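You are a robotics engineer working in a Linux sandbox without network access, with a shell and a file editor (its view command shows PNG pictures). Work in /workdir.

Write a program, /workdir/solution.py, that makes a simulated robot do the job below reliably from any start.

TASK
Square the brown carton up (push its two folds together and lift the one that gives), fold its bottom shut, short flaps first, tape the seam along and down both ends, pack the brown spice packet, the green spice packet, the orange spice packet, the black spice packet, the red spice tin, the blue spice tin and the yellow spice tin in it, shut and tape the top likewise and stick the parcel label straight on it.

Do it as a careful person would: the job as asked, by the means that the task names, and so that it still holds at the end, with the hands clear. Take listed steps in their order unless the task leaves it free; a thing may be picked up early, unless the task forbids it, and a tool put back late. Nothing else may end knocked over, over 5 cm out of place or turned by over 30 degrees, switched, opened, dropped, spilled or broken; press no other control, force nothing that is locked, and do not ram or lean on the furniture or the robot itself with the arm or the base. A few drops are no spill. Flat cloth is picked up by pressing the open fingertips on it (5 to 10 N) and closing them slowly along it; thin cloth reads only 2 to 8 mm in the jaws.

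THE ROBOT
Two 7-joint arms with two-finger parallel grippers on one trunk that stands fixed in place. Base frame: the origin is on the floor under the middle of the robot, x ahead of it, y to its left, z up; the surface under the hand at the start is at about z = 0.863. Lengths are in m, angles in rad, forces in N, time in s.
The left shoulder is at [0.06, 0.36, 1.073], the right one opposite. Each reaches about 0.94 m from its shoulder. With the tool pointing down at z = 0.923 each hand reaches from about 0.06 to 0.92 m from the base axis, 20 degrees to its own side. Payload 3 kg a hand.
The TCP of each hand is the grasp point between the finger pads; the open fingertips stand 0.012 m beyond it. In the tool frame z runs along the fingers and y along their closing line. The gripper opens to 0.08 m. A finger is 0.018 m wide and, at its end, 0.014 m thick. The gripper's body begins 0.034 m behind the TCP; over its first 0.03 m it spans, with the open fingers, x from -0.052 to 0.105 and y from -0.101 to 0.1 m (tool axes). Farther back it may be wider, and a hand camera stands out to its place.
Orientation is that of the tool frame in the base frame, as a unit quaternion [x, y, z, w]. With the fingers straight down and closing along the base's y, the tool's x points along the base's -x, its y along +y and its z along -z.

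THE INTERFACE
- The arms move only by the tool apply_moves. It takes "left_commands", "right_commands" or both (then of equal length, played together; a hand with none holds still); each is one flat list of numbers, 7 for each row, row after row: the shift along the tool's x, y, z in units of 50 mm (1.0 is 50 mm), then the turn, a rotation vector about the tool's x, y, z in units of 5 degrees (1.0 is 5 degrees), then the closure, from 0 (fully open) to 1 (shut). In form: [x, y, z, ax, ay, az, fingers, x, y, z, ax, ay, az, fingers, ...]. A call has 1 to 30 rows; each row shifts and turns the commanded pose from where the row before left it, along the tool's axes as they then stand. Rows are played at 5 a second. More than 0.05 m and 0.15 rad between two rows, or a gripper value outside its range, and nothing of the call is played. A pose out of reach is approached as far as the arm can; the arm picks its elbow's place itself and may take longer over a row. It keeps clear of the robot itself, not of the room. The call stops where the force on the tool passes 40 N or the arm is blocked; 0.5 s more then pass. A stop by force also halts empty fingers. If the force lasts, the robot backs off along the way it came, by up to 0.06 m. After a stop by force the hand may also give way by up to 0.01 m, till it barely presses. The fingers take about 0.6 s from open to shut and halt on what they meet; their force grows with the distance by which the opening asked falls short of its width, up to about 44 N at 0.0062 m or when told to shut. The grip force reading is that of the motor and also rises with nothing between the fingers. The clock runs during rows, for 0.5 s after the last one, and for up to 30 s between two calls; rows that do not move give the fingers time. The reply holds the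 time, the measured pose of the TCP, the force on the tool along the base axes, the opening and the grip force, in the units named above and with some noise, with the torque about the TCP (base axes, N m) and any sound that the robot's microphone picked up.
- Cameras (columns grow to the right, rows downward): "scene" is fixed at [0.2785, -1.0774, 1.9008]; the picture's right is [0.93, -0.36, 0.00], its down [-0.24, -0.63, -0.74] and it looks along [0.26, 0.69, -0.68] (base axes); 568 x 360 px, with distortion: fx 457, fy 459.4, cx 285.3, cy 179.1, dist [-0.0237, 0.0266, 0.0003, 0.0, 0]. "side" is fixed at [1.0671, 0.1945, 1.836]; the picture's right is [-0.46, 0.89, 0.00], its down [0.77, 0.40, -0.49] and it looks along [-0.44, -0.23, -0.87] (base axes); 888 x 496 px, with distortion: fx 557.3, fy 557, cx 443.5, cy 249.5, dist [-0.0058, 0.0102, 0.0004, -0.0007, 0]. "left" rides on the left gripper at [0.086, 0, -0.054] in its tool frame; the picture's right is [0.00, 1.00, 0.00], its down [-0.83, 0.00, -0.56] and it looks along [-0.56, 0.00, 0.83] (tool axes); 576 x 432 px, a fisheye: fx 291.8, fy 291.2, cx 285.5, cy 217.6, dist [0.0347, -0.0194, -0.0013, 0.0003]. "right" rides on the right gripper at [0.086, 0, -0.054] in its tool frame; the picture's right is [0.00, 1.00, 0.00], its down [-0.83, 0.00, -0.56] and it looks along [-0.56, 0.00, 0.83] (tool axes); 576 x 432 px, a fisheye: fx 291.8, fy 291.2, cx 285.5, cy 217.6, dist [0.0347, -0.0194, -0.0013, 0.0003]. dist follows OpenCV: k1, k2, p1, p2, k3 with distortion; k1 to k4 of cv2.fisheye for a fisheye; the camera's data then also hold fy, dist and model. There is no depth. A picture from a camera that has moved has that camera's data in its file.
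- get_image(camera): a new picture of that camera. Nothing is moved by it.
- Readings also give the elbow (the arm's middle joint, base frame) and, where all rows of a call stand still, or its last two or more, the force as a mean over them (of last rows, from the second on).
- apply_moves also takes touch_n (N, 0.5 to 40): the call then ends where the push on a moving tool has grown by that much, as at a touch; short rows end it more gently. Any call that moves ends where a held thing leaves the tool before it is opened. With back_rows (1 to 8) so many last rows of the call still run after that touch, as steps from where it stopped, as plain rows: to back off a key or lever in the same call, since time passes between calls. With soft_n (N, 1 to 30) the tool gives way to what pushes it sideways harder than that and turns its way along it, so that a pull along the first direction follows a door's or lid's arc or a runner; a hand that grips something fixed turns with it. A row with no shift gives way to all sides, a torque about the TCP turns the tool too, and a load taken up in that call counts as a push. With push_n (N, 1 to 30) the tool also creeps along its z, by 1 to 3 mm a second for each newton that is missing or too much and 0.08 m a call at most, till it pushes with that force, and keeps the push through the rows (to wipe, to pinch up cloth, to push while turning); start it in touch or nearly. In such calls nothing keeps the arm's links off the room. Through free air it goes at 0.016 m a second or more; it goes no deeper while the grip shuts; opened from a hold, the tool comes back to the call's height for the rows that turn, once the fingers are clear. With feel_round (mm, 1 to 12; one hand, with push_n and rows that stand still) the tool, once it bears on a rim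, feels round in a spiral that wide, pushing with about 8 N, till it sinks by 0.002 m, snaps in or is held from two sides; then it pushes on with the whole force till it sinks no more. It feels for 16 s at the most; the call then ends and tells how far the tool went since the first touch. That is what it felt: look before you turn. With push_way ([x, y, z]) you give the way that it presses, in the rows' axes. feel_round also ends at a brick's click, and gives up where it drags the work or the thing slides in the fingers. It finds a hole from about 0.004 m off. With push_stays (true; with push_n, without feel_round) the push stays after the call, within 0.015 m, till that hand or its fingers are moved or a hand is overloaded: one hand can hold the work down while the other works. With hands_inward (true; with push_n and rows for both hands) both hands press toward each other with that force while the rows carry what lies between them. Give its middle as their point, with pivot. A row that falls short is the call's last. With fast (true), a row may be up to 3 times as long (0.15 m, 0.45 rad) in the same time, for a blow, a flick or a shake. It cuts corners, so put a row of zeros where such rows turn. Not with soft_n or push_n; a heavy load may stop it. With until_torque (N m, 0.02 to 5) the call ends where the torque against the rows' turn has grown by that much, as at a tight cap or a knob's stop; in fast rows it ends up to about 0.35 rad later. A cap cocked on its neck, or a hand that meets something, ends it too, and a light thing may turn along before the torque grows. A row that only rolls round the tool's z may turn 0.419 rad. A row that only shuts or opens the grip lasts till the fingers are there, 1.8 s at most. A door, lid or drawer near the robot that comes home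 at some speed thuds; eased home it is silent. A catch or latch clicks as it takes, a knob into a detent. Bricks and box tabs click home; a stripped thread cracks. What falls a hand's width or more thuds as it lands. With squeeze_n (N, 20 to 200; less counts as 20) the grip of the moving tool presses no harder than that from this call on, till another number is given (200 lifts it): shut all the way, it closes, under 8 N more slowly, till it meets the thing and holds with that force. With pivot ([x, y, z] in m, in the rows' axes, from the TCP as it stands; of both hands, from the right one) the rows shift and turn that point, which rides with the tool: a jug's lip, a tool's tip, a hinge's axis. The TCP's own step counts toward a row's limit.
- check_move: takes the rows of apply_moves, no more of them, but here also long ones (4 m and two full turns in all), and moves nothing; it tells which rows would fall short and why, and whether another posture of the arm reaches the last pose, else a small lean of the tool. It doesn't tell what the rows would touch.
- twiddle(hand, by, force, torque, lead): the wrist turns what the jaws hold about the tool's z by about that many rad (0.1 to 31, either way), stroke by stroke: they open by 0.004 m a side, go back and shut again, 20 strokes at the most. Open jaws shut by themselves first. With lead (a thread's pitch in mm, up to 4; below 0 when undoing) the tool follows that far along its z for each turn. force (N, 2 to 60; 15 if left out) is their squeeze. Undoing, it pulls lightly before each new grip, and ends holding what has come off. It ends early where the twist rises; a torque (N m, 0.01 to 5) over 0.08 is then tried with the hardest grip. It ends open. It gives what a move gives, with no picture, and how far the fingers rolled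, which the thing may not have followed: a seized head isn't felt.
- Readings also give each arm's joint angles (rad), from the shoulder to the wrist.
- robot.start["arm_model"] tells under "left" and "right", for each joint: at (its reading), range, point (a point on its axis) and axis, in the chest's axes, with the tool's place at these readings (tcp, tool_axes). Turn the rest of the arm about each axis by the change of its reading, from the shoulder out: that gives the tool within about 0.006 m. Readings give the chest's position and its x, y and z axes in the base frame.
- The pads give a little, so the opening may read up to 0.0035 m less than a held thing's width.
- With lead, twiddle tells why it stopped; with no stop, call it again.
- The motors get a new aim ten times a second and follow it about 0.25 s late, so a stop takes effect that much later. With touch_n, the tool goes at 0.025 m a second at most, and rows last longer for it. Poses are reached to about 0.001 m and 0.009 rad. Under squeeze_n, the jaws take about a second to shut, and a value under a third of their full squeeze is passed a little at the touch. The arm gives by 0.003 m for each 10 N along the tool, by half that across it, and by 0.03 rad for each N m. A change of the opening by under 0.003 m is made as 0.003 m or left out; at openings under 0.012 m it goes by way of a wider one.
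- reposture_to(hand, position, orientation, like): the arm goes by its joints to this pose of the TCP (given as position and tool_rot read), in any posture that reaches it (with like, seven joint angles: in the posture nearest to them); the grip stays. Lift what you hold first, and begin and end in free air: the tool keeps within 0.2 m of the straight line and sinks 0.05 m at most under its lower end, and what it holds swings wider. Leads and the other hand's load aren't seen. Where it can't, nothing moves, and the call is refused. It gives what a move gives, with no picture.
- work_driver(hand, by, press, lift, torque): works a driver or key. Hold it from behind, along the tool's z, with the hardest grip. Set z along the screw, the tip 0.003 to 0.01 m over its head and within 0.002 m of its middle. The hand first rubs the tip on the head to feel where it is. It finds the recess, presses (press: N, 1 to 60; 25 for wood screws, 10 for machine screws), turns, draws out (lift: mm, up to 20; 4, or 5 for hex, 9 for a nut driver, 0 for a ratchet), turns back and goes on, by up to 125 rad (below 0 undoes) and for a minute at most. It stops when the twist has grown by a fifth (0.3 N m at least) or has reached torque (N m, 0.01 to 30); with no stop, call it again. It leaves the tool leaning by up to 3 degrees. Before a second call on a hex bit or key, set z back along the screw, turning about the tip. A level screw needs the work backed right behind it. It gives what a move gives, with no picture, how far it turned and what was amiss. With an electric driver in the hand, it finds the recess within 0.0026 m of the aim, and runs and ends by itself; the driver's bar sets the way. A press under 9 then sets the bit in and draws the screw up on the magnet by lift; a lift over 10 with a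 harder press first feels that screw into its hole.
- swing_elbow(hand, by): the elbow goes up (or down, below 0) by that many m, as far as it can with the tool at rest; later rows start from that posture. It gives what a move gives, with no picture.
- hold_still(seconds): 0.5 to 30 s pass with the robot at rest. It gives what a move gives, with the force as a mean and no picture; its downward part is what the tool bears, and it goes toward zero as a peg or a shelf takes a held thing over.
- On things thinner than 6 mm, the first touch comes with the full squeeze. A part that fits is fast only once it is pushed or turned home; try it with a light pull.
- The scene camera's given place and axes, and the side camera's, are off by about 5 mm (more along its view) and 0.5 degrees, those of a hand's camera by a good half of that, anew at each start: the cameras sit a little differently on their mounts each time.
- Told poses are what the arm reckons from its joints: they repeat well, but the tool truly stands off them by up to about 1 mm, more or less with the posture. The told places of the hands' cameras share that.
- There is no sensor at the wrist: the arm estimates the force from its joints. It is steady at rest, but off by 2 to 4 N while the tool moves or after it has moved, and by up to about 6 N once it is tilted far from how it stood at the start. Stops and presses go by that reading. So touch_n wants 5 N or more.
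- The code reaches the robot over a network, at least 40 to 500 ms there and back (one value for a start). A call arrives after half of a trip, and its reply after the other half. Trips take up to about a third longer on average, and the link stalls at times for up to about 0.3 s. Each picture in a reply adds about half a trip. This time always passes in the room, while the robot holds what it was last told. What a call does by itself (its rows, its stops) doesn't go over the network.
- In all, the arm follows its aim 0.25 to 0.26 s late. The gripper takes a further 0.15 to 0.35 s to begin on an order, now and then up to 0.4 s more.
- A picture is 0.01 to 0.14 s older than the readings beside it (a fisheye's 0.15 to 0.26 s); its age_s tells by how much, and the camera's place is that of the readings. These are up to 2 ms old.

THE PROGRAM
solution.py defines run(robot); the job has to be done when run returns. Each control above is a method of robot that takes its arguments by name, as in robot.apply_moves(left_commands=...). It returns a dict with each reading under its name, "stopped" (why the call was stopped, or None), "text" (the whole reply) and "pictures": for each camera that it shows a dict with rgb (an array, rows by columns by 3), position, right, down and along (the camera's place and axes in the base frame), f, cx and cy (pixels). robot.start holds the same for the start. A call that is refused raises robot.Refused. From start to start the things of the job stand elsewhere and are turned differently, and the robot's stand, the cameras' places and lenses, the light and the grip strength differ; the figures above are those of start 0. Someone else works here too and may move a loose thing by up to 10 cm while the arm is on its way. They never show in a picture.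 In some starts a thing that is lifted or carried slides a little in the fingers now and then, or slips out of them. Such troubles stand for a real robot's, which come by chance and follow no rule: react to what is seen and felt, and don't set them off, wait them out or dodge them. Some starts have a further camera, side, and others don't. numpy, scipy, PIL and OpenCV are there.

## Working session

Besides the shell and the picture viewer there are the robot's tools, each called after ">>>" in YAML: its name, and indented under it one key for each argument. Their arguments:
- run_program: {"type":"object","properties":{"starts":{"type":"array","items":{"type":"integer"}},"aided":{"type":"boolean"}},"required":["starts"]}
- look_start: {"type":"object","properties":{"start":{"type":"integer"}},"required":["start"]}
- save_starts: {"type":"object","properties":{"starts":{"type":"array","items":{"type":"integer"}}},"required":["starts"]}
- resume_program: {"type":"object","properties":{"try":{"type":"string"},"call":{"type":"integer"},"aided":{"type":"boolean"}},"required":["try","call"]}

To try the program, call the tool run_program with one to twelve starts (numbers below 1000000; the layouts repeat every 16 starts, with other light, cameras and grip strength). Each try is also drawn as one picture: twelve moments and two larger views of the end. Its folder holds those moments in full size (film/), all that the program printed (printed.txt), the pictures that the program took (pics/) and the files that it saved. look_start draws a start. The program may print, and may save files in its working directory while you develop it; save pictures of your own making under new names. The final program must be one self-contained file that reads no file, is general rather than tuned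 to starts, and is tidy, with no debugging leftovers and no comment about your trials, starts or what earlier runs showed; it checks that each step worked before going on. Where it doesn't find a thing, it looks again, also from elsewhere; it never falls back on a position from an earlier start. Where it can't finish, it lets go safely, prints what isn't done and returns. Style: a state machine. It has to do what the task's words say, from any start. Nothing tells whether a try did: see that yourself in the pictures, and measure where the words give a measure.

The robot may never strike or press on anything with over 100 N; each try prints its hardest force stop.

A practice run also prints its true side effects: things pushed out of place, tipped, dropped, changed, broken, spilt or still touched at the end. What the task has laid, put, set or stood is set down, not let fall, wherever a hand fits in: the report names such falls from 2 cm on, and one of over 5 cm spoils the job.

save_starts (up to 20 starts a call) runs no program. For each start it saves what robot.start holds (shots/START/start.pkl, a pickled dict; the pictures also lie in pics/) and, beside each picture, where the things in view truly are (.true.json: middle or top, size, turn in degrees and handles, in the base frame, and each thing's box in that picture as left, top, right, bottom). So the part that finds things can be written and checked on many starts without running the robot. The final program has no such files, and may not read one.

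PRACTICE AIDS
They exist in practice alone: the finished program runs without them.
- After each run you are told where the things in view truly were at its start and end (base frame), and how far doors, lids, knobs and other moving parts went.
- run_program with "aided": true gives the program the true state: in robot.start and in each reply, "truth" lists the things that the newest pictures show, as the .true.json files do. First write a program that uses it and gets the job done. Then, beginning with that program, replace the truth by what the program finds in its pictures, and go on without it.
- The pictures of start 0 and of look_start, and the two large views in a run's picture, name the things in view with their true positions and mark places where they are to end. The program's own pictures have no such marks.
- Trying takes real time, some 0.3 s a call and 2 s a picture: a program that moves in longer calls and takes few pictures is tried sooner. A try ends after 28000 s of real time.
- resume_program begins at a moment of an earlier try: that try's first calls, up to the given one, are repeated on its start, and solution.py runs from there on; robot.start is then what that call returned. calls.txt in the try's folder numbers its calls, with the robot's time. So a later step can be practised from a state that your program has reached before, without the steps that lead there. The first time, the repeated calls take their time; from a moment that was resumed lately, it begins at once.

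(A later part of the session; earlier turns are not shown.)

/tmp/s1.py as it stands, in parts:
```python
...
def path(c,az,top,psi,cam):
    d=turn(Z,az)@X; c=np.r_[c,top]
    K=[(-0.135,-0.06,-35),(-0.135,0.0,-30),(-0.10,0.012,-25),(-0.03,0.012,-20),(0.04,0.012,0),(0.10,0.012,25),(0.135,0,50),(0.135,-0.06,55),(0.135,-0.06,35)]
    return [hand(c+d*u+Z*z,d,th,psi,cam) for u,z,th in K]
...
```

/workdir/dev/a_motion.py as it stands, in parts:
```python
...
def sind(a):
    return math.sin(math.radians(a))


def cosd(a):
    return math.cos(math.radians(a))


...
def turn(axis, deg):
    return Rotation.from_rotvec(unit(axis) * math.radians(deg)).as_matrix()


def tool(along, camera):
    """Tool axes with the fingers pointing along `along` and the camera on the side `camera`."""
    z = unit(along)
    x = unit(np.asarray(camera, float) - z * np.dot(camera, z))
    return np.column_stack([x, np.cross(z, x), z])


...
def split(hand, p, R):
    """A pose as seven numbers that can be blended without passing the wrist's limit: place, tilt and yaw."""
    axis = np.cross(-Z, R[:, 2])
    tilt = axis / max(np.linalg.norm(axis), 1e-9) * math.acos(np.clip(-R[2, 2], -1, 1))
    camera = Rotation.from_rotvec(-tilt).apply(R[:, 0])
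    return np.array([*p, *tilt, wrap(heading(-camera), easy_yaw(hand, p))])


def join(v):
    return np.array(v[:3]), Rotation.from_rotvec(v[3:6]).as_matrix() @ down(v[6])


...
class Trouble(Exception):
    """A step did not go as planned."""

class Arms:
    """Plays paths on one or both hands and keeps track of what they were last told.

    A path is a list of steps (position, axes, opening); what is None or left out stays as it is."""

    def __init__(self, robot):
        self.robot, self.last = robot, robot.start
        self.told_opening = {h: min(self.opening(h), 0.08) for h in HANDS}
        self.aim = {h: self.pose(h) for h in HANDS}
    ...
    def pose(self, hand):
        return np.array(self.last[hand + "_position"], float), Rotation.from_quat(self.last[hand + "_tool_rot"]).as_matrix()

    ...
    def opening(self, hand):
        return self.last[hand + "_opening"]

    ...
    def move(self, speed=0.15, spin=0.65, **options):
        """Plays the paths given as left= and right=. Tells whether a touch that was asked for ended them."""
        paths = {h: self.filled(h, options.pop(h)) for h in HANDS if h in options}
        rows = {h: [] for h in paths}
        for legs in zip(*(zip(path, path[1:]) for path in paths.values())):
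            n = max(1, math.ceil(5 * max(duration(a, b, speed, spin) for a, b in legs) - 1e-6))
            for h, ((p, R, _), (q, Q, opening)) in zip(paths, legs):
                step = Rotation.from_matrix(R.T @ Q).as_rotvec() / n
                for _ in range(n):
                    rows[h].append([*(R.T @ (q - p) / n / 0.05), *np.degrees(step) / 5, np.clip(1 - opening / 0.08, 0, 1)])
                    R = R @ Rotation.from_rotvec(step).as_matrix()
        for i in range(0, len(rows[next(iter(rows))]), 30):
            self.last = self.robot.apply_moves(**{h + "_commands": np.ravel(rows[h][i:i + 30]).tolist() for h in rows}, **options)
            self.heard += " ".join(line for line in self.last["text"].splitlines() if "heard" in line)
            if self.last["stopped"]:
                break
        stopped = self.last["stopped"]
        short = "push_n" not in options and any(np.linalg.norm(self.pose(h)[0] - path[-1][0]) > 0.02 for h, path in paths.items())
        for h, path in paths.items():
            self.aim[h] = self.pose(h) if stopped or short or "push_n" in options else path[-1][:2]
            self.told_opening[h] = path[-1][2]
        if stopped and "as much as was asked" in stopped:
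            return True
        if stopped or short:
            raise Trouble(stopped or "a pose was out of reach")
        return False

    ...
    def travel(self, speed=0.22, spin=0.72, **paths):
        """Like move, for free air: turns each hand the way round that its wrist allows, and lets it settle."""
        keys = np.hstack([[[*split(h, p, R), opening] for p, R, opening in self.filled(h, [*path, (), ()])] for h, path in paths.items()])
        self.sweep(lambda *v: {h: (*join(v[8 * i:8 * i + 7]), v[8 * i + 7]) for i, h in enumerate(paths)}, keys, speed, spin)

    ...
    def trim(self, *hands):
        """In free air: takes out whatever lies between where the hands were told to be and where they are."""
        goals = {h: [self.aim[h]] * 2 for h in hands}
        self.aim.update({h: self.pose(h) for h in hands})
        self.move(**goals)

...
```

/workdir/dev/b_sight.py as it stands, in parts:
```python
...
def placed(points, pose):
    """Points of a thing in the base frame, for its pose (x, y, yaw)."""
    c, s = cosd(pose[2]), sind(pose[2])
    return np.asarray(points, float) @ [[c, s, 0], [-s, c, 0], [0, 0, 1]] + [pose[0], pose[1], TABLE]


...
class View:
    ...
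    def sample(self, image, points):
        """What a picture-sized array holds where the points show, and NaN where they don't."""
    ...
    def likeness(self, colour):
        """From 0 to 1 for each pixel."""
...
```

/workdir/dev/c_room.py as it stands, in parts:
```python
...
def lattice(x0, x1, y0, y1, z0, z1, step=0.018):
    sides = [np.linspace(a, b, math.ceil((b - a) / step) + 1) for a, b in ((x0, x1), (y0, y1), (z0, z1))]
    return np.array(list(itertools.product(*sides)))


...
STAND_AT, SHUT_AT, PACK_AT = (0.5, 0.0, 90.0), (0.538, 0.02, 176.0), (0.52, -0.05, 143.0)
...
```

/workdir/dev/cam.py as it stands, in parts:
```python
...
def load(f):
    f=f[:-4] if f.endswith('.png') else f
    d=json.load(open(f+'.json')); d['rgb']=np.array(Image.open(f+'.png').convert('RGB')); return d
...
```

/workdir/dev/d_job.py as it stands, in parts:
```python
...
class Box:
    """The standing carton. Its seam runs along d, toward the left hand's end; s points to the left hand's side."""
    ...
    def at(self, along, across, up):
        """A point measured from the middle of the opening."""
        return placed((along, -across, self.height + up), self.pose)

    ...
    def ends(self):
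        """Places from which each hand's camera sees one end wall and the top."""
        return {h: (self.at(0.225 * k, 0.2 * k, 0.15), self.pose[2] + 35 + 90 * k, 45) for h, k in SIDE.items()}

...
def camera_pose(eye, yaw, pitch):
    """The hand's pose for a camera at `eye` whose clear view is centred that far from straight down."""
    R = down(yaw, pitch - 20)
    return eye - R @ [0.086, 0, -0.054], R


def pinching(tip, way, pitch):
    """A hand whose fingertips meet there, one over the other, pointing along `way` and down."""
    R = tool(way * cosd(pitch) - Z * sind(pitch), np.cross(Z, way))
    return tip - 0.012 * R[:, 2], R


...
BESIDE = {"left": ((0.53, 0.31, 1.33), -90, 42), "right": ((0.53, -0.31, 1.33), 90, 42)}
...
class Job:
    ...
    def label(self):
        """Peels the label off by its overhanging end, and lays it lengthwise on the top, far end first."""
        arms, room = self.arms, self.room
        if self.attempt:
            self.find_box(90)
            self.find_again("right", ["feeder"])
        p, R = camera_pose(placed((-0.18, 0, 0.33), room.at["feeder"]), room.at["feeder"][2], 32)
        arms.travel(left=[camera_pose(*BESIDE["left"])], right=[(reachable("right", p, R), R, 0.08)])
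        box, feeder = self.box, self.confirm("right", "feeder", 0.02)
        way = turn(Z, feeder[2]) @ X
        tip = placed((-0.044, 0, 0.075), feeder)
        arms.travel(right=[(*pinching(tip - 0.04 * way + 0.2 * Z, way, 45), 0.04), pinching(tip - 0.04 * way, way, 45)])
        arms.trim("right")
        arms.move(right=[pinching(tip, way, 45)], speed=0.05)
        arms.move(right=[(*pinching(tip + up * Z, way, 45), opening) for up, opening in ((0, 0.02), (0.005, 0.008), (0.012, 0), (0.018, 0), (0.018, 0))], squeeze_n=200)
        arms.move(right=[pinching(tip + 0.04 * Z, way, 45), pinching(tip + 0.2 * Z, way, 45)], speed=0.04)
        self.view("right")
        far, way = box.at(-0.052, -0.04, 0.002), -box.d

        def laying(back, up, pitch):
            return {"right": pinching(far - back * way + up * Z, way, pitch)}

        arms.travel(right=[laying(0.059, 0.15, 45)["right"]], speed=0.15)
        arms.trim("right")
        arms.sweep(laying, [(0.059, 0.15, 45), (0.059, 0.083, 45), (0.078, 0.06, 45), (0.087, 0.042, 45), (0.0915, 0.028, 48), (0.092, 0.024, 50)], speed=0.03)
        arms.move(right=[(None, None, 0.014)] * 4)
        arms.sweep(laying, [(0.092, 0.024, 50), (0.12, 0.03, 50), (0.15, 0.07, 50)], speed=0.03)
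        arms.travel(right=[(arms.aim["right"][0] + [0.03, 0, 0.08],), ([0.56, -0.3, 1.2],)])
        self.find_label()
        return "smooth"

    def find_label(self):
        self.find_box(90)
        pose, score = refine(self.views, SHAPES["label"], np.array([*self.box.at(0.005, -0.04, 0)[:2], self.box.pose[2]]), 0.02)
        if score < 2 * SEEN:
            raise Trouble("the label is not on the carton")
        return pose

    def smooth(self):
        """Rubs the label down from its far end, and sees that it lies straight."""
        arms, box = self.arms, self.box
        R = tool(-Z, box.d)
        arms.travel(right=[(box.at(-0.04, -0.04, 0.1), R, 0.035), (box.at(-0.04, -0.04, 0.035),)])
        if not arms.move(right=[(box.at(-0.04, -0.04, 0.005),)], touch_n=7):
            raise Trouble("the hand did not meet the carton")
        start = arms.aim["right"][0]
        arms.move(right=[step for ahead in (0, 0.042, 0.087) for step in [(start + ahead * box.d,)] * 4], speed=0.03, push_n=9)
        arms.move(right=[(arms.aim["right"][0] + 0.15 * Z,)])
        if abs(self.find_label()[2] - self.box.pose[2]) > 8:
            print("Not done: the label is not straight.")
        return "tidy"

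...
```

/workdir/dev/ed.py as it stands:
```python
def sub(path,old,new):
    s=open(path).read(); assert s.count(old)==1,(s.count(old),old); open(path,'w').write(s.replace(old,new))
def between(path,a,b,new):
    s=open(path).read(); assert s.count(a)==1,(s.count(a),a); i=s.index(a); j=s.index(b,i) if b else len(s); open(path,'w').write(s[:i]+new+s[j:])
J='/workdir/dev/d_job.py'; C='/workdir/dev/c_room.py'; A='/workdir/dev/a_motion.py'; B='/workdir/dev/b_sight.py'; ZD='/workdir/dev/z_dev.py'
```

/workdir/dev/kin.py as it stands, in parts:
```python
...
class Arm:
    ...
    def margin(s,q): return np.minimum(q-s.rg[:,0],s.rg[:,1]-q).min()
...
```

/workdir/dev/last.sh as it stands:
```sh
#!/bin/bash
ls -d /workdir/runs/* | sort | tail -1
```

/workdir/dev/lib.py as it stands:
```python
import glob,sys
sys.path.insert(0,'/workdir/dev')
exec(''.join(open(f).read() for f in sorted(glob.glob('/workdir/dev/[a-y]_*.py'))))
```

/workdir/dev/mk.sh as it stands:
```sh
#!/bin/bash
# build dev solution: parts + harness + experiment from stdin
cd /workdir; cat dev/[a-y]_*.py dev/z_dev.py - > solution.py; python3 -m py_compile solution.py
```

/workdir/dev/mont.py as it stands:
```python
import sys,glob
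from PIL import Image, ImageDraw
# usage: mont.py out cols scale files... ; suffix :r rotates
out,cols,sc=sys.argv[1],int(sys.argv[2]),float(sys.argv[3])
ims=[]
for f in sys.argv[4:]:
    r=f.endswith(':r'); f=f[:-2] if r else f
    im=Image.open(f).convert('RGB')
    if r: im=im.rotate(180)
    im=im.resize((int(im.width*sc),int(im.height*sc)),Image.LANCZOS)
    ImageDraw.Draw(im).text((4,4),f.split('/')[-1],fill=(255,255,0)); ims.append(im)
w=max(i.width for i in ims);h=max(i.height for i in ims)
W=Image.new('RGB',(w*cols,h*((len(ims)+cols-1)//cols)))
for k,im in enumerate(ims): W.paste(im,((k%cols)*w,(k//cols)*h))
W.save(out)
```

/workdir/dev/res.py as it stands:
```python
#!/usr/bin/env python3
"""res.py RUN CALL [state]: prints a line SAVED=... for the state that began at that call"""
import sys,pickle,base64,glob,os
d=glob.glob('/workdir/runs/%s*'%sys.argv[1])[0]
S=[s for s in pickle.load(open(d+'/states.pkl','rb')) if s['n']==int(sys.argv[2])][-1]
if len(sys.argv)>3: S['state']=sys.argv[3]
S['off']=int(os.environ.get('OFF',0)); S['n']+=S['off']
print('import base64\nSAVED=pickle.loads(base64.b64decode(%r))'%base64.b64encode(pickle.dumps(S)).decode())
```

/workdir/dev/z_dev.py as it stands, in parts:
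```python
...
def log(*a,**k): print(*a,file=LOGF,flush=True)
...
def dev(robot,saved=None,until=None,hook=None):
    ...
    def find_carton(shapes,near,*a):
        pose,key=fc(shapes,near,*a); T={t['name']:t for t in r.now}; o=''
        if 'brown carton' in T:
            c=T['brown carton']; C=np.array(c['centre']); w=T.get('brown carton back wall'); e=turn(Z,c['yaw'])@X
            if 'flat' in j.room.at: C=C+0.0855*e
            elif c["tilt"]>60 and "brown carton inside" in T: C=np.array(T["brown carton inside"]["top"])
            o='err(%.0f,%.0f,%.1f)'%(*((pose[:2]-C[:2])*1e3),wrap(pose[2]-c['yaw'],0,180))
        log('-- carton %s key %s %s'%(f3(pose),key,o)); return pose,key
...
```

>>> resume_program:
  try: "065_start18"
  call: 350
  aided: true

```text
start 18: the program ran to its end; ended at 1050 s after 45 calls; force stops 0; side effects: none; picture: runs/067_start18/film.png
truly, at the start (base frame, m): brown carton middle [0.689, -0.019, 0.865], turned -90.0 degrees; spice packet middle [0.726, 0.163, 0.882], turned -81.0 degrees; brown carton inside top [0.644, -0.019, 0.951], turned -90.0 degrees; spice packet middle [0.905, 0.153, 0.882], turned -33.0 degrees; spice packet middle [0.818, 0.232, 0.882], turned -5.0 degrees; spice packet middle [0.631, 0.359, 0.882], turned -154.0 degrees; spice tin middle [0.589, 0.224, 0.882], turned 125.0 degrees; spice tin middle [0.443, 0.213, 0.882], turned -155.0 degrees; spice tin middle [0.667, 0.278, 0.882], turned -15.0 degrees; parcel label middle [0.746, -0.591, 0.938], turned -89.0 degrees; brown carton back bottom flap middle [0.596, -0.19, 0.875], turned to 0.0 degrees (shut 90.0, open 0.0); brown carton right bottom flap middle [0.601, -0.225, 0.868], turned to -0.0 degrees (shut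 90.0, open 0.0); brown carton front bottom flap middle [0.595, -0.02, 0.865], turned to 0.0 degrees (shut 90.0, open 0.0); brown carton left bottom flap middle [0.598, 0.015, 0.872], turned to 0.0 degrees (shut 90.0, open 0.0); brown carton back wall middle [0.69, -0.189, 0.875], turned to 178.0 degrees (shut 90.0, open 0.0); brown carton left wall middle [0.688, 0.016, 0.872], turned to 2.0 degrees (shut 90.0, open 0.0)
truly, at the end (base frame, m): brown carton middle [0.531, -0.068, 0.915], turned 175.0 degrees; parcel label middle [0.532, -0.021, 0.968], turned -95.0 degrees; brown carton front top flap middle [0.535, -0.025, 0.966], turned to 90.2 degrees (shut 90.0, open 0.0); brown carton right top flap middle [0.459, 0.026, 0.962], turned to 90.0 degrees (shut 90.0, open 0.0); brown carton back top flap middle [0.54, 0.062, 0.966], turned to 90.2 degrees (shut 90.0, open 0.0); brown carton left top flap middle [0.616, 0.011, 0.962], turned to 90.0 degrees (shut 90.0, open 0.0); brown carton right wall middle [0.416, 0.029, 0.915], turned to 89.1 degrees (shut 90.0, open 0.0); brown carton back wall middle [0.544, 0.105, 0.915], turned to 90.9 degrees (shut 90.0, open 0.0); brown carton left wall middle [0.659, 0.008, 0.915], turned to 89.1 degrees (shut 90.0, open 0.0); brown carton back bottom flap middle [0.54, 0.062, 0.865], turned to 90.0 degrees (shut 90.0, open 0.0)
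truly, parts that move: brown carton back bottom flap turns from 90 (shut) to 0 (open) degrees: 0 at the start, 0 to 90 on the way, 90 at the end; brown carton right bottom flap turns from 90 (shut) to 0 (open) degrees: -0 at the start, -0 to -0 on the way, -0 at the end; brown carton front bottom flap turns from 90 (shut) to 0 (open) degrees: 0 at the start, 0 to 0 on the way, 0 at the end; brown carton left bottom flap turns from 90 (shut) to 0 (open) degrees: 0 at the start, 0 to 0 on the way, 0 at the end; brown carton back wall turns from 90 (shut) to 0 (open) degrees: 178 at the start, 90.9 to 178 on the way, 90.9 at the end; brown carton left wall turns from 90 (shut) to 0 (open) degrees: 2 at the start, 2 to 89.1 on the way, 89.1 at the end; brown carton right top flap turns from 90 (shut) to 0 (open) degrees: 90 at the start, 90 to 90 on the way, 90 at the end; brown carton left top flap turns from 90 (shut) to 0 (open) degrees: 90 at the start, 90 to 90 on the way, 90 at the end
label: a pose was out of reach
label: a pose was out of reach
label: a pose was out of reach
label: a pose was out of reach
label: a pose was out of reach
Not done: the step 'label' (top, 7 items packed) and all that follows it.
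```

```bash
cd /workdir; cat > dev/lg.sh <<'E'
#!/bin/bash
# compact log of a run: lg.sh [run] ; FROM=call TO=call ; T=1 keeps the truth
d=$(ls -d /workdir/runs/${1:-$(basename $(/workdir/dev/last.sh))}* | head -1)
K='s/ [a-z]*f=[-0-9.]*//g; s/ [a-z]w=[0-9.]*//g; s/ cd=0.0//'; [ -n "$T" ] && K='s/[a-z]*f=-\?0.[0-4] *//g'
grep -v ' img ' $d/log.txt | awk -v a=${FROM:-0} -v b=${TO:-99999} '/^#/{n=substr($1,2)+0} n>=a&&n<=b' | sed "$K"'; s/ o0.07[89].//g; s/STOP:stopped in row/STOP/; s/the force on the tool changed by as much as was asked.*/touch/; s/hand out of reach, approached as far as the arm can/SHORT/' | sed "${SED:-}" | cut -c1-${W:-220}
E
TO=368 SED='s/ C(.*t90//' dev/lg.sh; python3 - <<'E'
import json
for l in list(open('/workdir/runs/067_start18/readings.txt'))[:15]:
    r=json.loads(l); print(r['n'],r['right_joint angles'],r['right_elbow'])
E
ls runs/067_start18/pics | head
```

```text
#351 hold_still t960 L(0.3827,0.1493,1.0982) F(-0.2,0.7,1.1) R(0.6998,-0.1101,1.1038) F(0.3,-0.2,1.1)  
== label (top, try 0) @351
#352  t965 L(0.5298,0.2107,1.3066) F(0.1,0.4,1.5) R(0.6629,-0.5915,1.1588) F(0.2,0.1,-0.7)  
.. feeder moved (-3,-1,-0) score 0.50
#354  t972 R(0.6530,-0.5922,0.9466) F(0.0,-0.6,-0.6) o0.0399  
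#355  t973 R(0.6524,-0.5931,0.9466) F(0.1,0.2,-0.8) o0.0399  
#356  t975 R(0.6926,-0.5929,0.9465) F(-0.2,-0.1,-0.9) o0.0399  
#357  t978 R(0.6929,-0.5929,0.9655) F(1.9,0.1,0.5) o0.0003  
#358  t983 R(0.6928,-0.5935,1.1474) F(-1.0,0.9,-1.4) o0.0003  
#360  t990 R(0.5216,-0.0215,1.1309) F(-0.1,-1.3,-1.9) o0.0003  
#361  t991 R(0.5212,-0.0200,1.1275) F(-0.2,-1.5,-0.8) o0.0003  
#362  t997 R(0.4894,-0.0181,1.0024) F(2.0,0.3,-0.2) o0.0003  
#363  t999 R(0.4895,-0.0181,1.0023) F(-0.3,0.0,0.1) o0.0142  
#364  t1003 R(0.4320,-0.0132,1.0477) F(1.1,-1.1,-2.9) o0.0142  
#365  t1006 R(0.4696,-0.0356,1.1338) F(1.1,0.0,-1.1) o0.0142  right SHORT: row 7 (row 7: joint 7 at its end (1 is at the shoulder); short by 0.003 m and 0.07 rad)
#366  t1007 R(0.4696,-0.0359,1.1339) F(1.2,-0.1,-1.1) o0.0142  right SHORT: row 1 (row 1: joint 7 at its end (1 is at the shoulder); short by 0.007 m and 0.14 rad)
!! label: a pose was out of reach
#368  t1010 L(0.5292,0.2264,1.3438) F(-0.3,-0.9,1.9)  
351 [-0.044, 0.539, 0.417, 1.297, 0.22, 1.438, -1.813] [0.2879, -0.3369, 1.3061]
352 [-0.326, 0.147, -0.065, 1.712, 0.103, 1.091, -0.433] [0.179, -0.4061, 1.3741]
354 [-0.318, 0.314, 0.007, 2.1, 1.73, 0.218, -0.393] [0.2279, -0.414, 1.3478]
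355 [-0.321, 0.312, 0.007, 2.103, 1.71, 0.23, -0.368] [0.227, -0.4149, 1.348]
356 [-0.297, 0.401, 0.009, 1.984, 1.604, 0.208, -0.241] [0.251, -0.4178, 1.3321]
357 [-0.288, 0.365, 0.0, 2.002, 1.534, 0.211, -0.169] [0.2421, -0.414, 1.3389]
358 [-0.18, 0.077, -0.173, 2.026, 0.761, 0.386, 0.606] [0.1612, -0.3931, 1.3822]
360 [-0.773, -0.972, 1.353, 2.3, 0.782, 0.555, 1.855] [-0.063, -0.1269, 1.2659]
361 [-0.775, -0.974, 1.361, 2.302, 0.784, 0.55, 1.859] [-0.0631, -0.1259, 1.2649]
362 [-0.796, -0.97, 1.613, 2.416, 0.983, 0.424, 1.833] [-0.065, -0.115, 1.2489]
363 [-0.796, -0.972, 1.613, 2.414, 0.983, 0.426, 1.833] [-0.065, -0.114, 1.2481]
364 [-0.553, -1.121, 1.414, 2.491, 0.958, 0.632, 1.892] [-0.1341, -0.144, 1.222]
365 [-0.836, -1.581, 1.166, 2.337, 1.283, 1.166, 2.073] [-0.096, -0.0749, 1.1019]
366 [-0.834, -1.58, 1.168, 2.335, 1.281, 1.166, 2.072] [-0.096, -0.0749, 1.103]
368 [-0.834, -1.58, 1.168, 2.337, 1.281, 1.164, 2.072] [-0.096, -0.0749, 1.103]
415_right.json
415_right.png
421_right.json
421_right.png
429_scene.json
429_scene.png
435_scene.json
435_scene.png
441_scene.json
441_scene.png
```

```bash
cd /workdir; cat > v/t8.py <<'E'
exec(open('/workdir/dev/lib.py').read())
import pickle,kin
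print(np.round(kin.ARM['right'].rg,2).tolist())
L=pickle.load(open('/workdir/v/layouts.pkl','rb'))
def pin(tip,way,pitch,k):
    R=tool(way*cosd(pitch)-Z*sind(pitch),k*np.cross(Z,way)); return tip-0.012*R[:,2],R
def run_path(keys,q):
    o=[]
    for a,b in zip(keys,keys[1:]):
        A,B=split('right',*a),split('right',*b); bad=0; mm=9
        for v in np.linspace(A,B,25):
            q,ok=kin.ARM['right'].ik(*join(v),q,it=25,pull=0.1); bad+=not ok; mm=min(mm,kin.ARM['right'].margin(q))
        o.append('%s m%.2f%s'%(np.round(q,1).tolist(),mm,' BAD' if bad else ''))
    return o
box=Box(SHUT_AT,0.103)
for k in (2,11):
  for side in (-1,):
    f=L[k][0]['feeder']; way=turn(Z,f[2])@X; tip=placed((-0.044,0,0.075),f); far=box.at(-0.052,-0.04,0.002); w=-box.d
    keys=[camera_pose(*box.ends()['right']),camera_pose(placed((-0.18,0,0.33),f),f[2],32),pin(tip-0.04*way+0.2*Z,way,45,side),pin(tip-0.04*way,way,45,side),pin(tip,way,45,side),pin(tip+0.2*Z,way,45,side),
          pin(far-0.059*w+0.15*Z,w,45,side),pin(far-0.092*w+0.024*Z,w,50,side),pin(far-0.15*w+0.07*Z,w,50,side),camera_pose(*BESIDE['right'])]
    print(k,side); print('\n'.join('   '+x for x in run_path(keys,np.array([-0.044, 0.539, 0.417, 1.297, 0.22, 1.438, -1.813]))))
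E
python3 v/t8.py; python3 dev/mont.py v/m.png 2 0.8 $(python3 -c "
import sys; sys.path.insert(0,'dev')
import glob; f=sorted(glob.glob('runs/067_start18/pics/*_right.png')); print(f[0]+':r',f[1]+':r')")
```

```text
[[-2.86, 2.86], [-1.73, 1.73], [-2.86, 2.86], [0.1, 3.04], [-2.86, 2.86], [-0.58, 3.12], [-3.65, 2.08]]
2 -1
   [-0.3, 0.2, -0.1, 1.7, 0.1, 1.1, -0.4] m1.20
   [-0.4, -0.0, -0.0, 2.1, 0.8, 0.4, -2.6] m0.90
   [-0.5, 0.3, 0.2, 2.1, 1.7, 0.2, -3.5] m0.13
   [-0.1, 0.4, -0.2, 2.0, 1.6, 0.3, -3.4] m0.13
   [-0.1, 0.1, -0.3, 2.0, 0.8, 0.4, -2.6] m0.28
   [-0.6, -0.5, 1.2, 2.4, -0.1, 0.4, -0.6] m0.49
   [-0.8, -0.5, 1.5, 2.5, -0.2, 0.2, -0.5] m0.54
   [-0.3, -0.6, 1.2, 2.6, -0.1, 0.4, -0.5] m0.47
   [0.1, -0.2, 0.1, 1.8, 0.4, 1.6, -1.4] m0.47
11 -1
   [-0.3, -0.2, 0.1, 2.1, -0.0, 1.0, 0.1] m0.95
   [-0.2, -0.3, -0.1, 2.5, -0.4, 0.2, -1.2] m0.50
   [-2.3, -0.4, 2.0, 2.6, -0.5, -0.5, -0.9] m0.07
   [-2.4, -0.5, 2.1, 2.5, -0.7, -0.5, -0.6] m0.07
   [-0.4, -0.2, 0.2, 2.4, -0.1, 0.1, -1.4] m0.09
   [-0.5, -0.5, 1.2, 2.4, -0.2, 0.4, -0.6] m0.47
   [-0.8, -0.5, 1.5, 2.5, -0.3, 0.2, -0.4] m0.55
   [-0.3, -0.5, 1.1, 2.6, -0.3, 0.4, -0.4] m0.47
   [0.2, -0.2, 0.0, 1.8, 0.4, 1.6, -1.4] m0.47
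```

View /workdir/v/m.png

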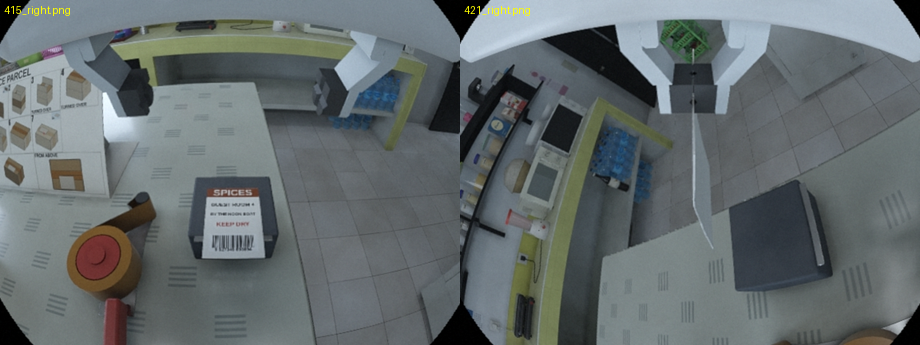

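```bash
cd /workdir; python3 - <<'E'
exec(open('/workdir/dev/ed.py').read())
sub(J,"np.cross(Z, way))\n    return tip","np.cross(way, Z))\n    return tip")
between(J,"        way = turn(Z, feeder[2]) @ X\n","        far, way = box.at(-0.052",'''        way = turn(Z, feeder[2]) @ X

        def peeling(ahead, up, opening):
            return *pinching(placed((ahead - 0.044, 0, 0.075 + up), feeder), way, 55), opening

        arms.travel(right=[peeling(-0.02, 0.2, 0.04), peeling(-0.02, 0.04, 0.04)])
        arms.trim("right")
        arms.move(right=[peeling(*key) for key in ((-0.02, 0, 0.04), (0, 0, 0.04), (0, 0, 0.02), (0, 0.006, 0.008), (0.003, 0.014, 0))]
                  + [peeling(0.004, 0.0205, 0)] * 3, speed=0.04, squeeze_n=200)
        arms.move(right=[peeling(0.004, 0.2, 0)], speed=0.04)
        view = self.view("right")
        if np.nanmean(view.sample(view.likeness("dark"), placed(lattice(0, 0.05, -0.03, 0.03, 0.075, 0.075, 0.01), feeder)[None])) < 0.5:
            raise Trouble("the label has stayed on its feeder")
''')
sub(J,'''        arms.travel(right=[(arms.aim["right"][0] + [0.03, 0, 0.08],), ([0.56, -0.3, 1.2],)])
''','')
sub(J,"(0.12, 0.03, 50), (0.15, 0.07, 50)], speed=0.03)","(0.12, 0.03, 50), (0.13, 0.08, 60)], speed=0.03)")
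E
cat > v/t8.py <<'E'
exec(open('/workdir/dev/lib.py').read())
import pickle,kin
L=pickle.load(open('/workdir/v/layouts.pkl','rb'))
def run_path(keys,q):
    o=[]
    for a,b in zip(keys,keys[1:]):
        A,B=split('right',*a),split('right',*b); bad=0; mm=9
        for v in np.linspace(A,B,15):
            q,ok=kin.ARM['right'].ik(*join(v),q,it=25,pull=0.1); bad+=not ok; mm=min(mm,kin.ARM['right'].margin(q))
        o.append('%.2f%s'%(mm,' BAD' if bad else ''))
    return o
box=Box(SHUT_AT,0.103)
for k in range(16):
    f=L[k][0]['feeder']; way=turn(Z,f[2])@X; tip=placed((-0.044,0,0.075),f); far=box.at(-0.052,-0.04,0.002); w=-box.d; pin=pinching
    keys=[camera_pose(*box.ends()['right']),camera_pose(placed((-0.18,0,0.33),f),f[2],32),pin(tip-0.02*way+0.2*Z,way,55),pin(tip-0.02*way,way,55),pin(tip,way,55),pin(tip+0.2*Z,way,55),
          pin(far-0.059*w+0.15*Z,w,45),pin(far-0.092*w+0.024*Z,w,50),pin(far-0.13*w+0.08*Z,w,60),camera_pose(*BESIDE['right'])]
    print(k,*run_path(keys,np.array([-0.044, 0.539, 0.417, 1.297, 0.22, 1.438, -1.813])))
E
python3 v/t8.py; (dev/res.py 065 350; echo "def run(robot): dev(robot,SAVED)") | dev/mk.sh
```

```text
0 1.02 0.78 0.44 0.44 0.51 0.46 0.56 0.56 0.60
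1 1.20 1.12 0.86 0.87 0.88 0.56 0.59 0.59 0.62
2 1.20 1.04 0.73 0.72 0.72 0.53 0.54 0.54 0.59
3 1.08 0.82 0.60 0.60 0.71 0.51 0.54 0.54 0.59
4 1.03 0.75 0.65 0.66 0.65 0.48 0.54 0.54 0.58
5 1.03 0.74 0.61 0.60 0.60 0.49 0.56 0.56 0.59
6 1.15 0.89 0.66 0.67 0.73 0.50 0.55 0.55 0.60
7 1.20 1.00 0.56 0.56 0.59 0.64 0.64 0.59 0.60
8 1.11 0.84 0.61 0.61 0.73 0.48 0.55 0.55 0.60
9 1.02 0.74 0.64 0.65 0.64 0.47 0.54 0.54 0.58
10 1.20 1.04 0.71 0.71 0.71 0.55 0.54 0.54 0.58
11 0.95 0.66 0.48 0.48 0.51 0.52 0.54 0.54 0.58
12 0.94 0.66 0.55 0.63 0.61 0.48 0.57 0.57 0.59
13 1.07 0.80 0.64 0.64 0.71 0.48 0.54 0.54 0.59
14 1.11 0.85 0.60 0.61 0.72 0.46 0.56 0.56 0.60
15 1.16 0.88 0.73 0.70 0.70 0.51 0.54 0.54 0.59
```

>>> resume_program:
  try: "065_start18"
  call: 350
  aided: true

```text
start 18: the program ran to its end; ended at 1127 s after 83 calls; force stops 0; side effects: parcel label is still touched; picture: runs/068_start18/film.png
truly, at the start (base frame, m): brown carton middle [0.689, -0.019, 0.865], turned -90.0 degrees; spice packet middle [0.726, 0.163, 0.882], turned -81.0 degrees; brown carton inside top [0.644, -0.019, 0.951], turned -90.0 degrees; spice packet middle [0.905, 0.153, 0.882], turned -33.0 degrees; spice packet middle [0.818, 0.232, 0.882], turned -5.0 degrees; spice packet middle [0.631, 0.359, 0.882], turned -154.0 degrees; spice tin middle [0.589, 0.224, 0.882], turned 125.0 degrees; spice tin middle [0.443, 0.213, 0.882], turned -155.0 degrees; spice tin middle [0.667, 0.278, 0.882], turned -15.0 degrees; parcel label middle [0.746, -0.591, 0.938], turned -89.0 degrees; brown carton back bottom flap middle [0.596, -0.19, 0.875], turned to 0.0 degrees (shut 90.0, open 0.0); brown carton right bottom flap middle [0.601, -0.225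, 0.868], turned to -0.0 degrees (shut 90.0, open 0.0); brown carton front bottom flap middle [0.595, -0.02, 0.865], turned to 0.0 degrees (shut 90.0, open 0.0); brown carton left bottom flap middle [0.598, 0.015, 0.872], turned to 0.0 degrees (shut 90.0, open 0.0); brown carton back wall middle [0.69, -0.189, 0.875], turned to 178.0 degrees (shut 90.0, open 0.0); brown carton left wall middle [0.688, 0.016, 0.872], turned to 2.0 degrees (shut 90.0, open 0.0)
truly, at the end (base frame, m): brown carton middle [0.534, -0.067, 0.915], turned 175.0 degrees; parcel label middle [0.638, -0.555, 1.13], turned 93.0 degrees; label feeder middle [0.772, -0.591, 0.9], turned -89.0 degrees; red tape gun middle [0.653, -0.414, 0.892], turned 9.0 degrees; brown carton back top flap middle [0.542, 0.063, 0.966], turned to 90.3 degrees (shut 90.0, open 0.0); brown carton right top flap middle [0.461, 0.026, 0.962], turned to 90.0 degrees (shut 90.0, open 0.0); brown carton back wall middle [0.545, 0.106, 0.915], turned to 90.9 degrees (shut 90.0, open 0.0); brown carton left top flap middle [0.618, 0.012, 0.962], turned to 90.0 degrees (shut 90.0, open 0.0)
truly, parts that move: brown carton back bottom flap turns from 90 (shut) to 0 (open) degrees: 0 at the start, 0 to 90 on the way, 90 at the end; brown carton right bottom flap turns from 90 (shut) to 0 (open) degrees: -0 at the start, -0 to -0 on the way, -0 at the end; brown carton front bottom flap turns from 90 (shut) to 0 (open) degrees: 0 at the start, 0 to 0 on the way, 0 at the end; brown carton left bottom flap turns from 90 (shut) to 0 (open) degrees: 0 at the start, 0 to 0 on the way, 0 at the end; brown carton back wall turns from 90 (shut) to 0 (open) degrees: 178 at the start, 90.9 to 178 on the way, 90.9 at the end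; brown carton left wall turns from 90 (shut) to 0 (open) degrees: 2 at the start, 2 to 89.1 on the way, 89.1 at the end; brown carton right top flap turns from 90 (shut) to 0 (open) degrees: 90 at the start, 90 to 90 on the way, 90 at the end; brown carton left top flap turns from 90 (shut) to 0 (open) degrees: 90 at the start, 90 to 90 on the way, 90 at the end
label: stopped in row 9 (right hand): the held thing left the tool; the commanded pose is now the measured one
label: not where it was: feeder
label: not where it was: feeder
label: not where it was: feeder
label: not where it was: feeder
Not done: the step 'label' (top, 7 items packed) and all that follows it.
```

```bash
cd /workdir; TO=372 SED='s/ C(.*t90//' dev/lg.sh; python3 dev/mont.py v/m.png 3 0.8 $(python3 -c "
import glob; f=sorted(glob.glob('runs/068_start18/pics/*.png')); print(*[x+(':r' if 'scene' not in x else '') for x in f[:3]])")
```

```text
#351 hold_still t960 L(0.3827,0.1493,1.0982) F(-0.2,0.7,1.1) R(0.6998,-0.1101,1.1038) F(0.3,-0.2,1.1)  
== label (top, try 0) @351
#352  t965 L(0.5292,0.2107,1.3064) F(0.3,0.6,1.6) R(0.6628,-0.5915,1.1587) F(0.0,-0.4,-0.8)  
.. feeder moved (-2,-1,0) score 0.49
#354  t972 R(0.6749,-0.5925,0.9890) F(1.0,-0.6,-0.1) o0.0399  
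#355  t973 R(0.6741,-0.5933,0.9874) F(1.2,-0.2,-1.3) o0.0399  
#356  t978 R(0.6995,-0.5931,0.9676) F(2.4,-0.8,-2.4) o0.0030  
#357  t980 R(0.6983,-0.5924,1.0347) F(-0.1,0.4,-1.4) o0.0003 STOP 9 (right hand): the held thing left the tool; the commanded pose is now the measured one 
!! label: stopped in row 9 (right hand): the held thing left the tool; the commanded pose is now the measured one
#359  t983 L(0.5288,0.2261,1.3428) F(0.6,-1.3,1.7)  
#360  t986 R(0.6749,-0.5932,1.0675) F(0.1,-1.3,-1.5) o0.0152  
#361  t987 L(0.5287,0.2265,1.3431) F(0.6,-0.7,1.3)  
#362  t989 R(0.6757,-0.5929,1.1432) F(-0.3,0.1,-2.1) o0.0152  
== label (top, try 1) @362
#363  t993 L(0.5295,0.2097,1.3121) F(0.5,-1.9,3.2) R(0.5298,-0.2101,1.3127) F(-0.5,-1.0,0.4)  
-- carton (0.540,0.018,175.718) key 90 err(6,85,0.7)
#366  t998 R(0.4665,-0.2804,1.2533) F(-0.4,-0.1,0.9)  
#368  t1002 R(0.6620,-0.4002,1.2305) F(-0.4,-0.3,-0.8)  
#370  t1007 R(0.5367,-0.3446,1.2237) F(0.0,-0.3,-1.4)  
#372  t1012 R(0.5809,-0.5506,1.2157) F(-0.3,0.4,-0.6)  
```

View /workdir/v/m.png

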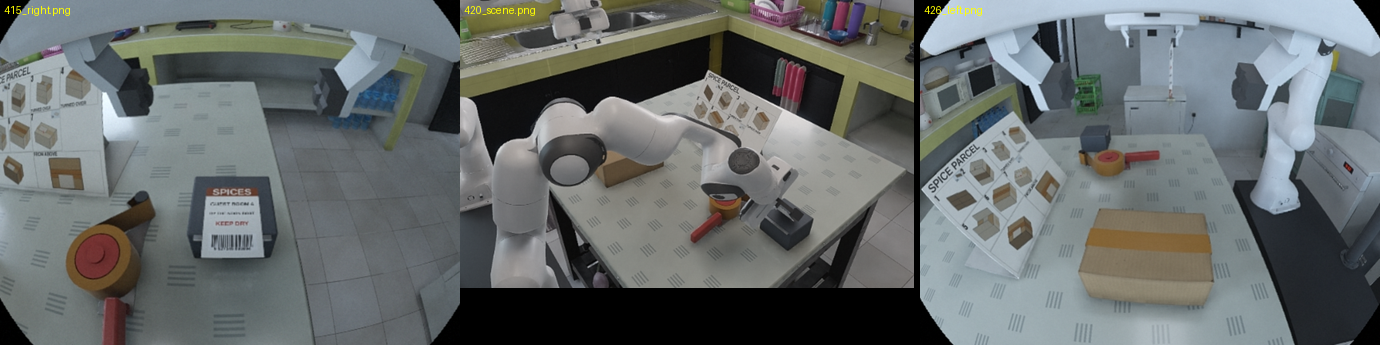

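```bash
cd /workdir
python3 - <<'E'
exec(open('/workdir/dev/ed.py').read())
between(J,"        def peeling(ahead, up, opening):","        view = self.view(\"right\")\n        if np.nanmean",'''        def peeling(ahead, up, pitch, opening):
            return *pinching(placed((ahead - 0.044, 0, 0.075 + up), feeder), way, pitch), opening

        arms.travel(right=[peeling(-0.02, 0.2, 55, 0.04), peeling(-0.02, 0.04, 55, 0.04)])
        arms.trim("right")
        arms.move(right=[peeling(-0.02, 0, 52, 0.04), peeling(0, 0, 45, 0.04), (), ()], speed=0.04, spin=0.3)
        arms.move(right=[peeling(0, up, 45, opening) for up, opening in ((0, 0.02), (0.005, 0.008), (0.012, 0), *[(0.018, 0)] * 5)], squeeze_n=200)
        with contextlib.suppress(Slipped):  # The label is too thin for the jaws to tell.
            arms.move(right=[peeling(0, 0.12, 45, 0)], speed=0.04)
        arms.move(right=[peeling(0, 0.2, 45, 0)], speed=0.04)
''')
sub(A,'''class Arms:''','''class Slipped(Trouble):
    """The jaws have lost what they held."""


class Arms:''')
sub(A,'''        if stopped or short:
''','''        if stopped and "left the tool" in stopped:
            raise Slipped("the held thing has slipped out")
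        if stopped or short:
''')
E
sed -i 's/pin(tip-0.02\*way,way,55),pin(tip,way,55),pin(tip+0.2\*Z,way,55)/pin(tip-0.02*way,way,52),pin(tip,way,45),pin(tip+0.2*Z,way,45)/' v/t8.py; python3 v/t8.py | cut -d' ' -f1,4-7 | tr '\n' ';';  (dev/res.py 065 350; echo "def run(robot): dev(robot,SAVED)") | dev/mk.sh
```

```text
0 0.29 0.03 0.03 0.43;1 0.76 0.68 0.67 0.56;2 0.69 0.44 0.44 0.58;3 0.41 0.06 0.07 0.46;4 0.44 0.11 0.14 0.44;5 0.47 0.17 0.26 0.47;6 0.47 0.10 0.10 0.48;7 0.48 0.31 0.31 0.62;8 0.42 0.08 0.08 0.44;9 0.43 0.13 0.17 0.43;10 0.66 0.42 0.42 0.58;11 0.49 0.49 0.51 0.48;12 0.37 0.17 0.39 0.45;13 0.43 0.07 0.08 0.43;14 0.42 0.08 0.08 0.42;15 0.52 0.09 0.10 0.48;
```

>>> resume_program:
  try: "065_start18"
  call: 350
  aided: true

```text
start 18: the program ran to its end; ended at 1032 s after 25 calls; force stops 0; side effects: none; picture: runs/069_start18/film.png
truly, at the start (base frame, m): brown carton middle [0.689, -0.019, 0.865], turned -90.0 degrees; spice packet middle [0.726, 0.163, 0.882], turned -81.0 degrees; brown carton inside top [0.644, -0.019, 0.951], turned -90.0 degrees; spice packet middle [0.905, 0.153, 0.882], turned -33.0 degrees; spice packet middle [0.818, 0.232, 0.882], turned -5.0 degrees; spice packet middle [0.631, 0.359, 0.882], turned -154.0 degrees; spice tin middle [0.589, 0.224, 0.882], turned 125.0 degrees; spice tin middle [0.443, 0.213, 0.882], turned -155.0 degrees; spice tin middle [0.667, 0.278, 0.882], turned -15.0 degrees; parcel label middle [0.746, -0.591, 0.938], turned -89.0 degrees; brown carton back bottom flap middle [0.596, -0.19, 0.875], turned to 0.0 degrees (shut 90.0, open 0.0); brown carton right bottom flap middle [0.601, -0.225, 0.868], turned to -0.0 degrees (shut 90.0, open 0.0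); brown carton front bottom flap middle [0.595, -0.02, 0.865], turned to 0.0 degrees (shut 90.0, open 0.0); brown carton left bottom flap middle [0.598, 0.015, 0.872], turned to 0.0 degrees (shut 90.0, open 0.0); brown carton back wall middle [0.69, -0.189, 0.875], turned to 178.0 degrees (shut 90.0, open 0.0); brown carton left wall middle [0.688, 0.016, 0.872], turned to 2.0 degrees (shut 90.0, open 0.0)
truly, at the end (base frame, m): brown carton middle [0.448, -0.058, 0.915], turned 169.0 degrees; parcel label middle [0.452, -0.01, 0.968], turned -101.0 degrees; brown carton back top flap middle [0.469, 0.071, 0.966], turned to 90.2 degrees (shut 90.0, open 0.0); brown carton left top flap middle [0.54, 0.013, 0.962], turned to 90.0 degrees (shut 90.0, open 0.0); brown carton front top flap middle [0.456, -0.015, 0.966], turned to 90.2 degrees (shut 90.0, open 0.0); brown carton back wall middle [0.477, 0.114, 0.915], turned to 90.9 degrees (shut 90.0, open 0.0); brown carton right top flap middle [0.385, 0.043, 0.962], turned to 90.0 degrees (shut 90.0, open 0.0); brown carton left wall middle [0.582, 0.006, 0.915], turned to 89.1 degrees (shut 90.0, open 0.0)
truly, parts that move: brown carton back bottom flap turns from 90 (shut) to 0 (open) degrees: 0 at the start, 0 to 90 on the way, 90 at the end; brown carton right bottom flap turns from 90 (shut) to 0 (open) degrees: -0 at the start, -0 to -0 on the way, -0 at the end; brown carton front bottom flap turns from 90 (shut) to 0 (open) degrees: 0 at the start, 0 to 0 on the way, 0 at the end; brown carton left bottom flap turns from 90 (shut) to 0 (open) degrees: 0 at the start, 0 to 0 on the way, 0 at the end; brown carton back wall turns from 90 (shut) to 0 (open) degrees: 178 at the start, 90.9 to 178 on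 the way, 90.9 at the end; brown carton left wall turns from 90 (shut) to 0 (open) degrees: 2 at the start, 2 to 89.1 on the way, 89.1 at the end; brown carton right top flap turns from 90 (shut) to 0 (open) degrees: 90 at the start, 90 to 90 on the way, 90 at the end; brown carton left top flap turns from 90 (shut) to 0 (open) degrees: 90 at the start, 90 to 90 on the way, 90 at the end
```

```bash
cd /workdir; TO=378 SED='s/ C(.*t90//' dev/lg.sh | sed -n 5,12p; cat > v/t8.py <<'E'
exec(open('/workdir/dev/lib.py').read())
import pickle,kin
L=pickle.load(open('/workdir/v/layouts.pkl','rb'))
def run_path(keys,q):
    o=[]
    for a,b in zip(keys,keys[1:]):
        A,B=split('right',*a),split('right',*b); bad=0; mm=9
        for v in np.linspace(A,B,15):
            q,ok=kin.ARM['right'].ik(*join(v),q,it=25,pull=0.1); bad+=not ok; mm=min(mm,kin.ARM['right'].margin(q))
        o.append((mm,bad,np.round(q,1).tolist()))
    return o
for P in (45,50):
  for k in (0,3,8,11,14):
    f=L[k][0]['feeder']; way=turn(Z,f[2])@X; tip=placed((-0.044,0,0.075),f); pin=pinching
    keys=[camera_pose(placed((-0.18,0,0.33),f),f[2],32),pin(tip-0.02*way+0.2*Z,way,55),pin(tip-0.02*way,way,52),pin(tip,way,P)]
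    print(P,k,'%.2f %d %s'%run_path(keys,np.array([-0.326, 0.147, -0.065, 1.712, 0.103, 1.091, -0.433]))[-1])
E
python3 v/t8.py
```

```text
#354  t972 R(0.6744,-0.5921,0.9890) F(0.6,-0.9,-0.2) o0.0399  
#355  t973 R(0.6744,-0.5935,0.9873) F(0.7,-0.2,-1.6) o0.0399  
#356  t976 R(0.6929,-0.5930,0.9464) F(0.4,-1.0,-2.2) o0.0399  
#357  t979 R(0.6928,-0.5936,0.9646) F(-0.3,0.5,-0.1) o0.0010  
#358  t983 R(0.6921,-0.5926,1.0649) F(0.4,-0.1,-1.4) o0.0007  
#359  t986 R(0.6923,-0.5924,1.1461) F(0.2,-0.4,-2.9) o0.0007  
#361  t992 R(0.5199,-0.0200,1.1225) F(-0.8,-1.4,-0.8) o0.0007  
#362  t994 R(0.5215,-0.0201,1.1269) F(-0.5,0.1,-1.7) o0.0007  
45 0 0.03 0 [-0.1, 0.2, -0.2, 2.3, 1.7, 0.4, -3.6]
45 3 0.07 0 [-0.1, 0.3, -0.1, 2.2, 1.8, 0.3, -3.6]
45 8 0.08 0 [-0.3, 0.3, -0.0, 2.2, 1.7, 0.3, -3.6]
45 11 0.48 0 [-0.8, 0.3, 0.5, 2.2, -2.3, 0.1, 0.6]
45 14 0.09 0 [-0.3, 0.3, -0.0, 2.2, 1.7, 0.3, -3.6]
50 0 0.25 0 [-0.2, 0.2, -0.1, 2.3, 1.4, 0.3, -3.4]
50 3 0.35 0 [-0.3, 0.3, 0.1, 2.2, 1.5, 0.2, -3.3]
50 8 0.37 0 [-0.5, 0.3, 0.2, 2.2, 1.4, 0.2, -3.3]
50 11 0.48 0 [-0.4, 0.2, 0.1, 2.2, -2.0, -0.0, 0.3]
50 14 0.38 0 [-0.5, 0.3, 0.2, 2.2, 1.4, 0.2, -3.3]
```

```bash
cd /workdir
python3 - <<'E'
exec(open('/workdir/dev/ed.py').read())
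s=open(J).read()
s=s.replace("peeling(0, 0, 45, 0.04)","peeling(0, 0, 49, 0.04)").replace("peeling(0, up, 45, opening)","peeling(0, up, 49, opening)").replace("(0.018, 0)] * 5","(0.019, 0)] * 5").replace("peeling(0, 0.12, 45, 0)","peeling(0, 0.12, 49, 0)").replace("peeling(0, 0.2, 45, 0)","peeling(0, 0.2, 49, 0)")
open(J,'w').write(s)
between(J,'''        """Rubs the label down''','''        if abs(self.find_label()''','''        """Presses the label down from end to end, and sees that it lies straight."""
        arms, box = self.arms, self.box
        arms.travel(right=[(box.at(-0.04, -0.04, 0.1), tool(-Z, box.d), 0.03)])
        for along in (-0.04, -0.01, 0.02, 0.05):
            arms.move(right=[(arms.aim["right"][0] + 0.012 * Z,), (box.at(along, -0.04, 0.028),)])
            if not arms.move(right=[(box.at(along, -0.04, 0.002),)], speed=0.012, touch_n=9):
                raise Trouble("the hand did not meet the carton")
        arms.move(right=[(arms.aim["right"][0] + 0.15 * Z,)])
''')
sub(ZD,"""            elif c["tilt"]>60 and "brown carton inside" in T: C=np.array(T["brown carton inside"]["top"])
""","""            elif c["tilt"]>60: C=C+0.0872*np.cross(e,Z)*np.sign(np.cross(e,Z)[:2]@(pose[:2]-C[:2]))
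""")
E
python3 dev/mock.py 3 | tail -5; echo "def run(robot): dev(robot)" | dev/mk.sh
```

```text
Traceback (most recent call last):
  File "/workdir/dev/mock.py", line 59, in <module>
    j.run(); print(k,'t=%.0f calls %d pics %d'%(m.t,m.n,m.pics))
    ~~~~~^^
  File "<string>", line 742, in run
  File "/workdir/dev/mock.py", line 56, in w
    m.state=name; return fn()
                         ~~^^
  File "<string>", line 1275, in label
AttributeError: 'NoneType' object has no attribute 'sample'
```

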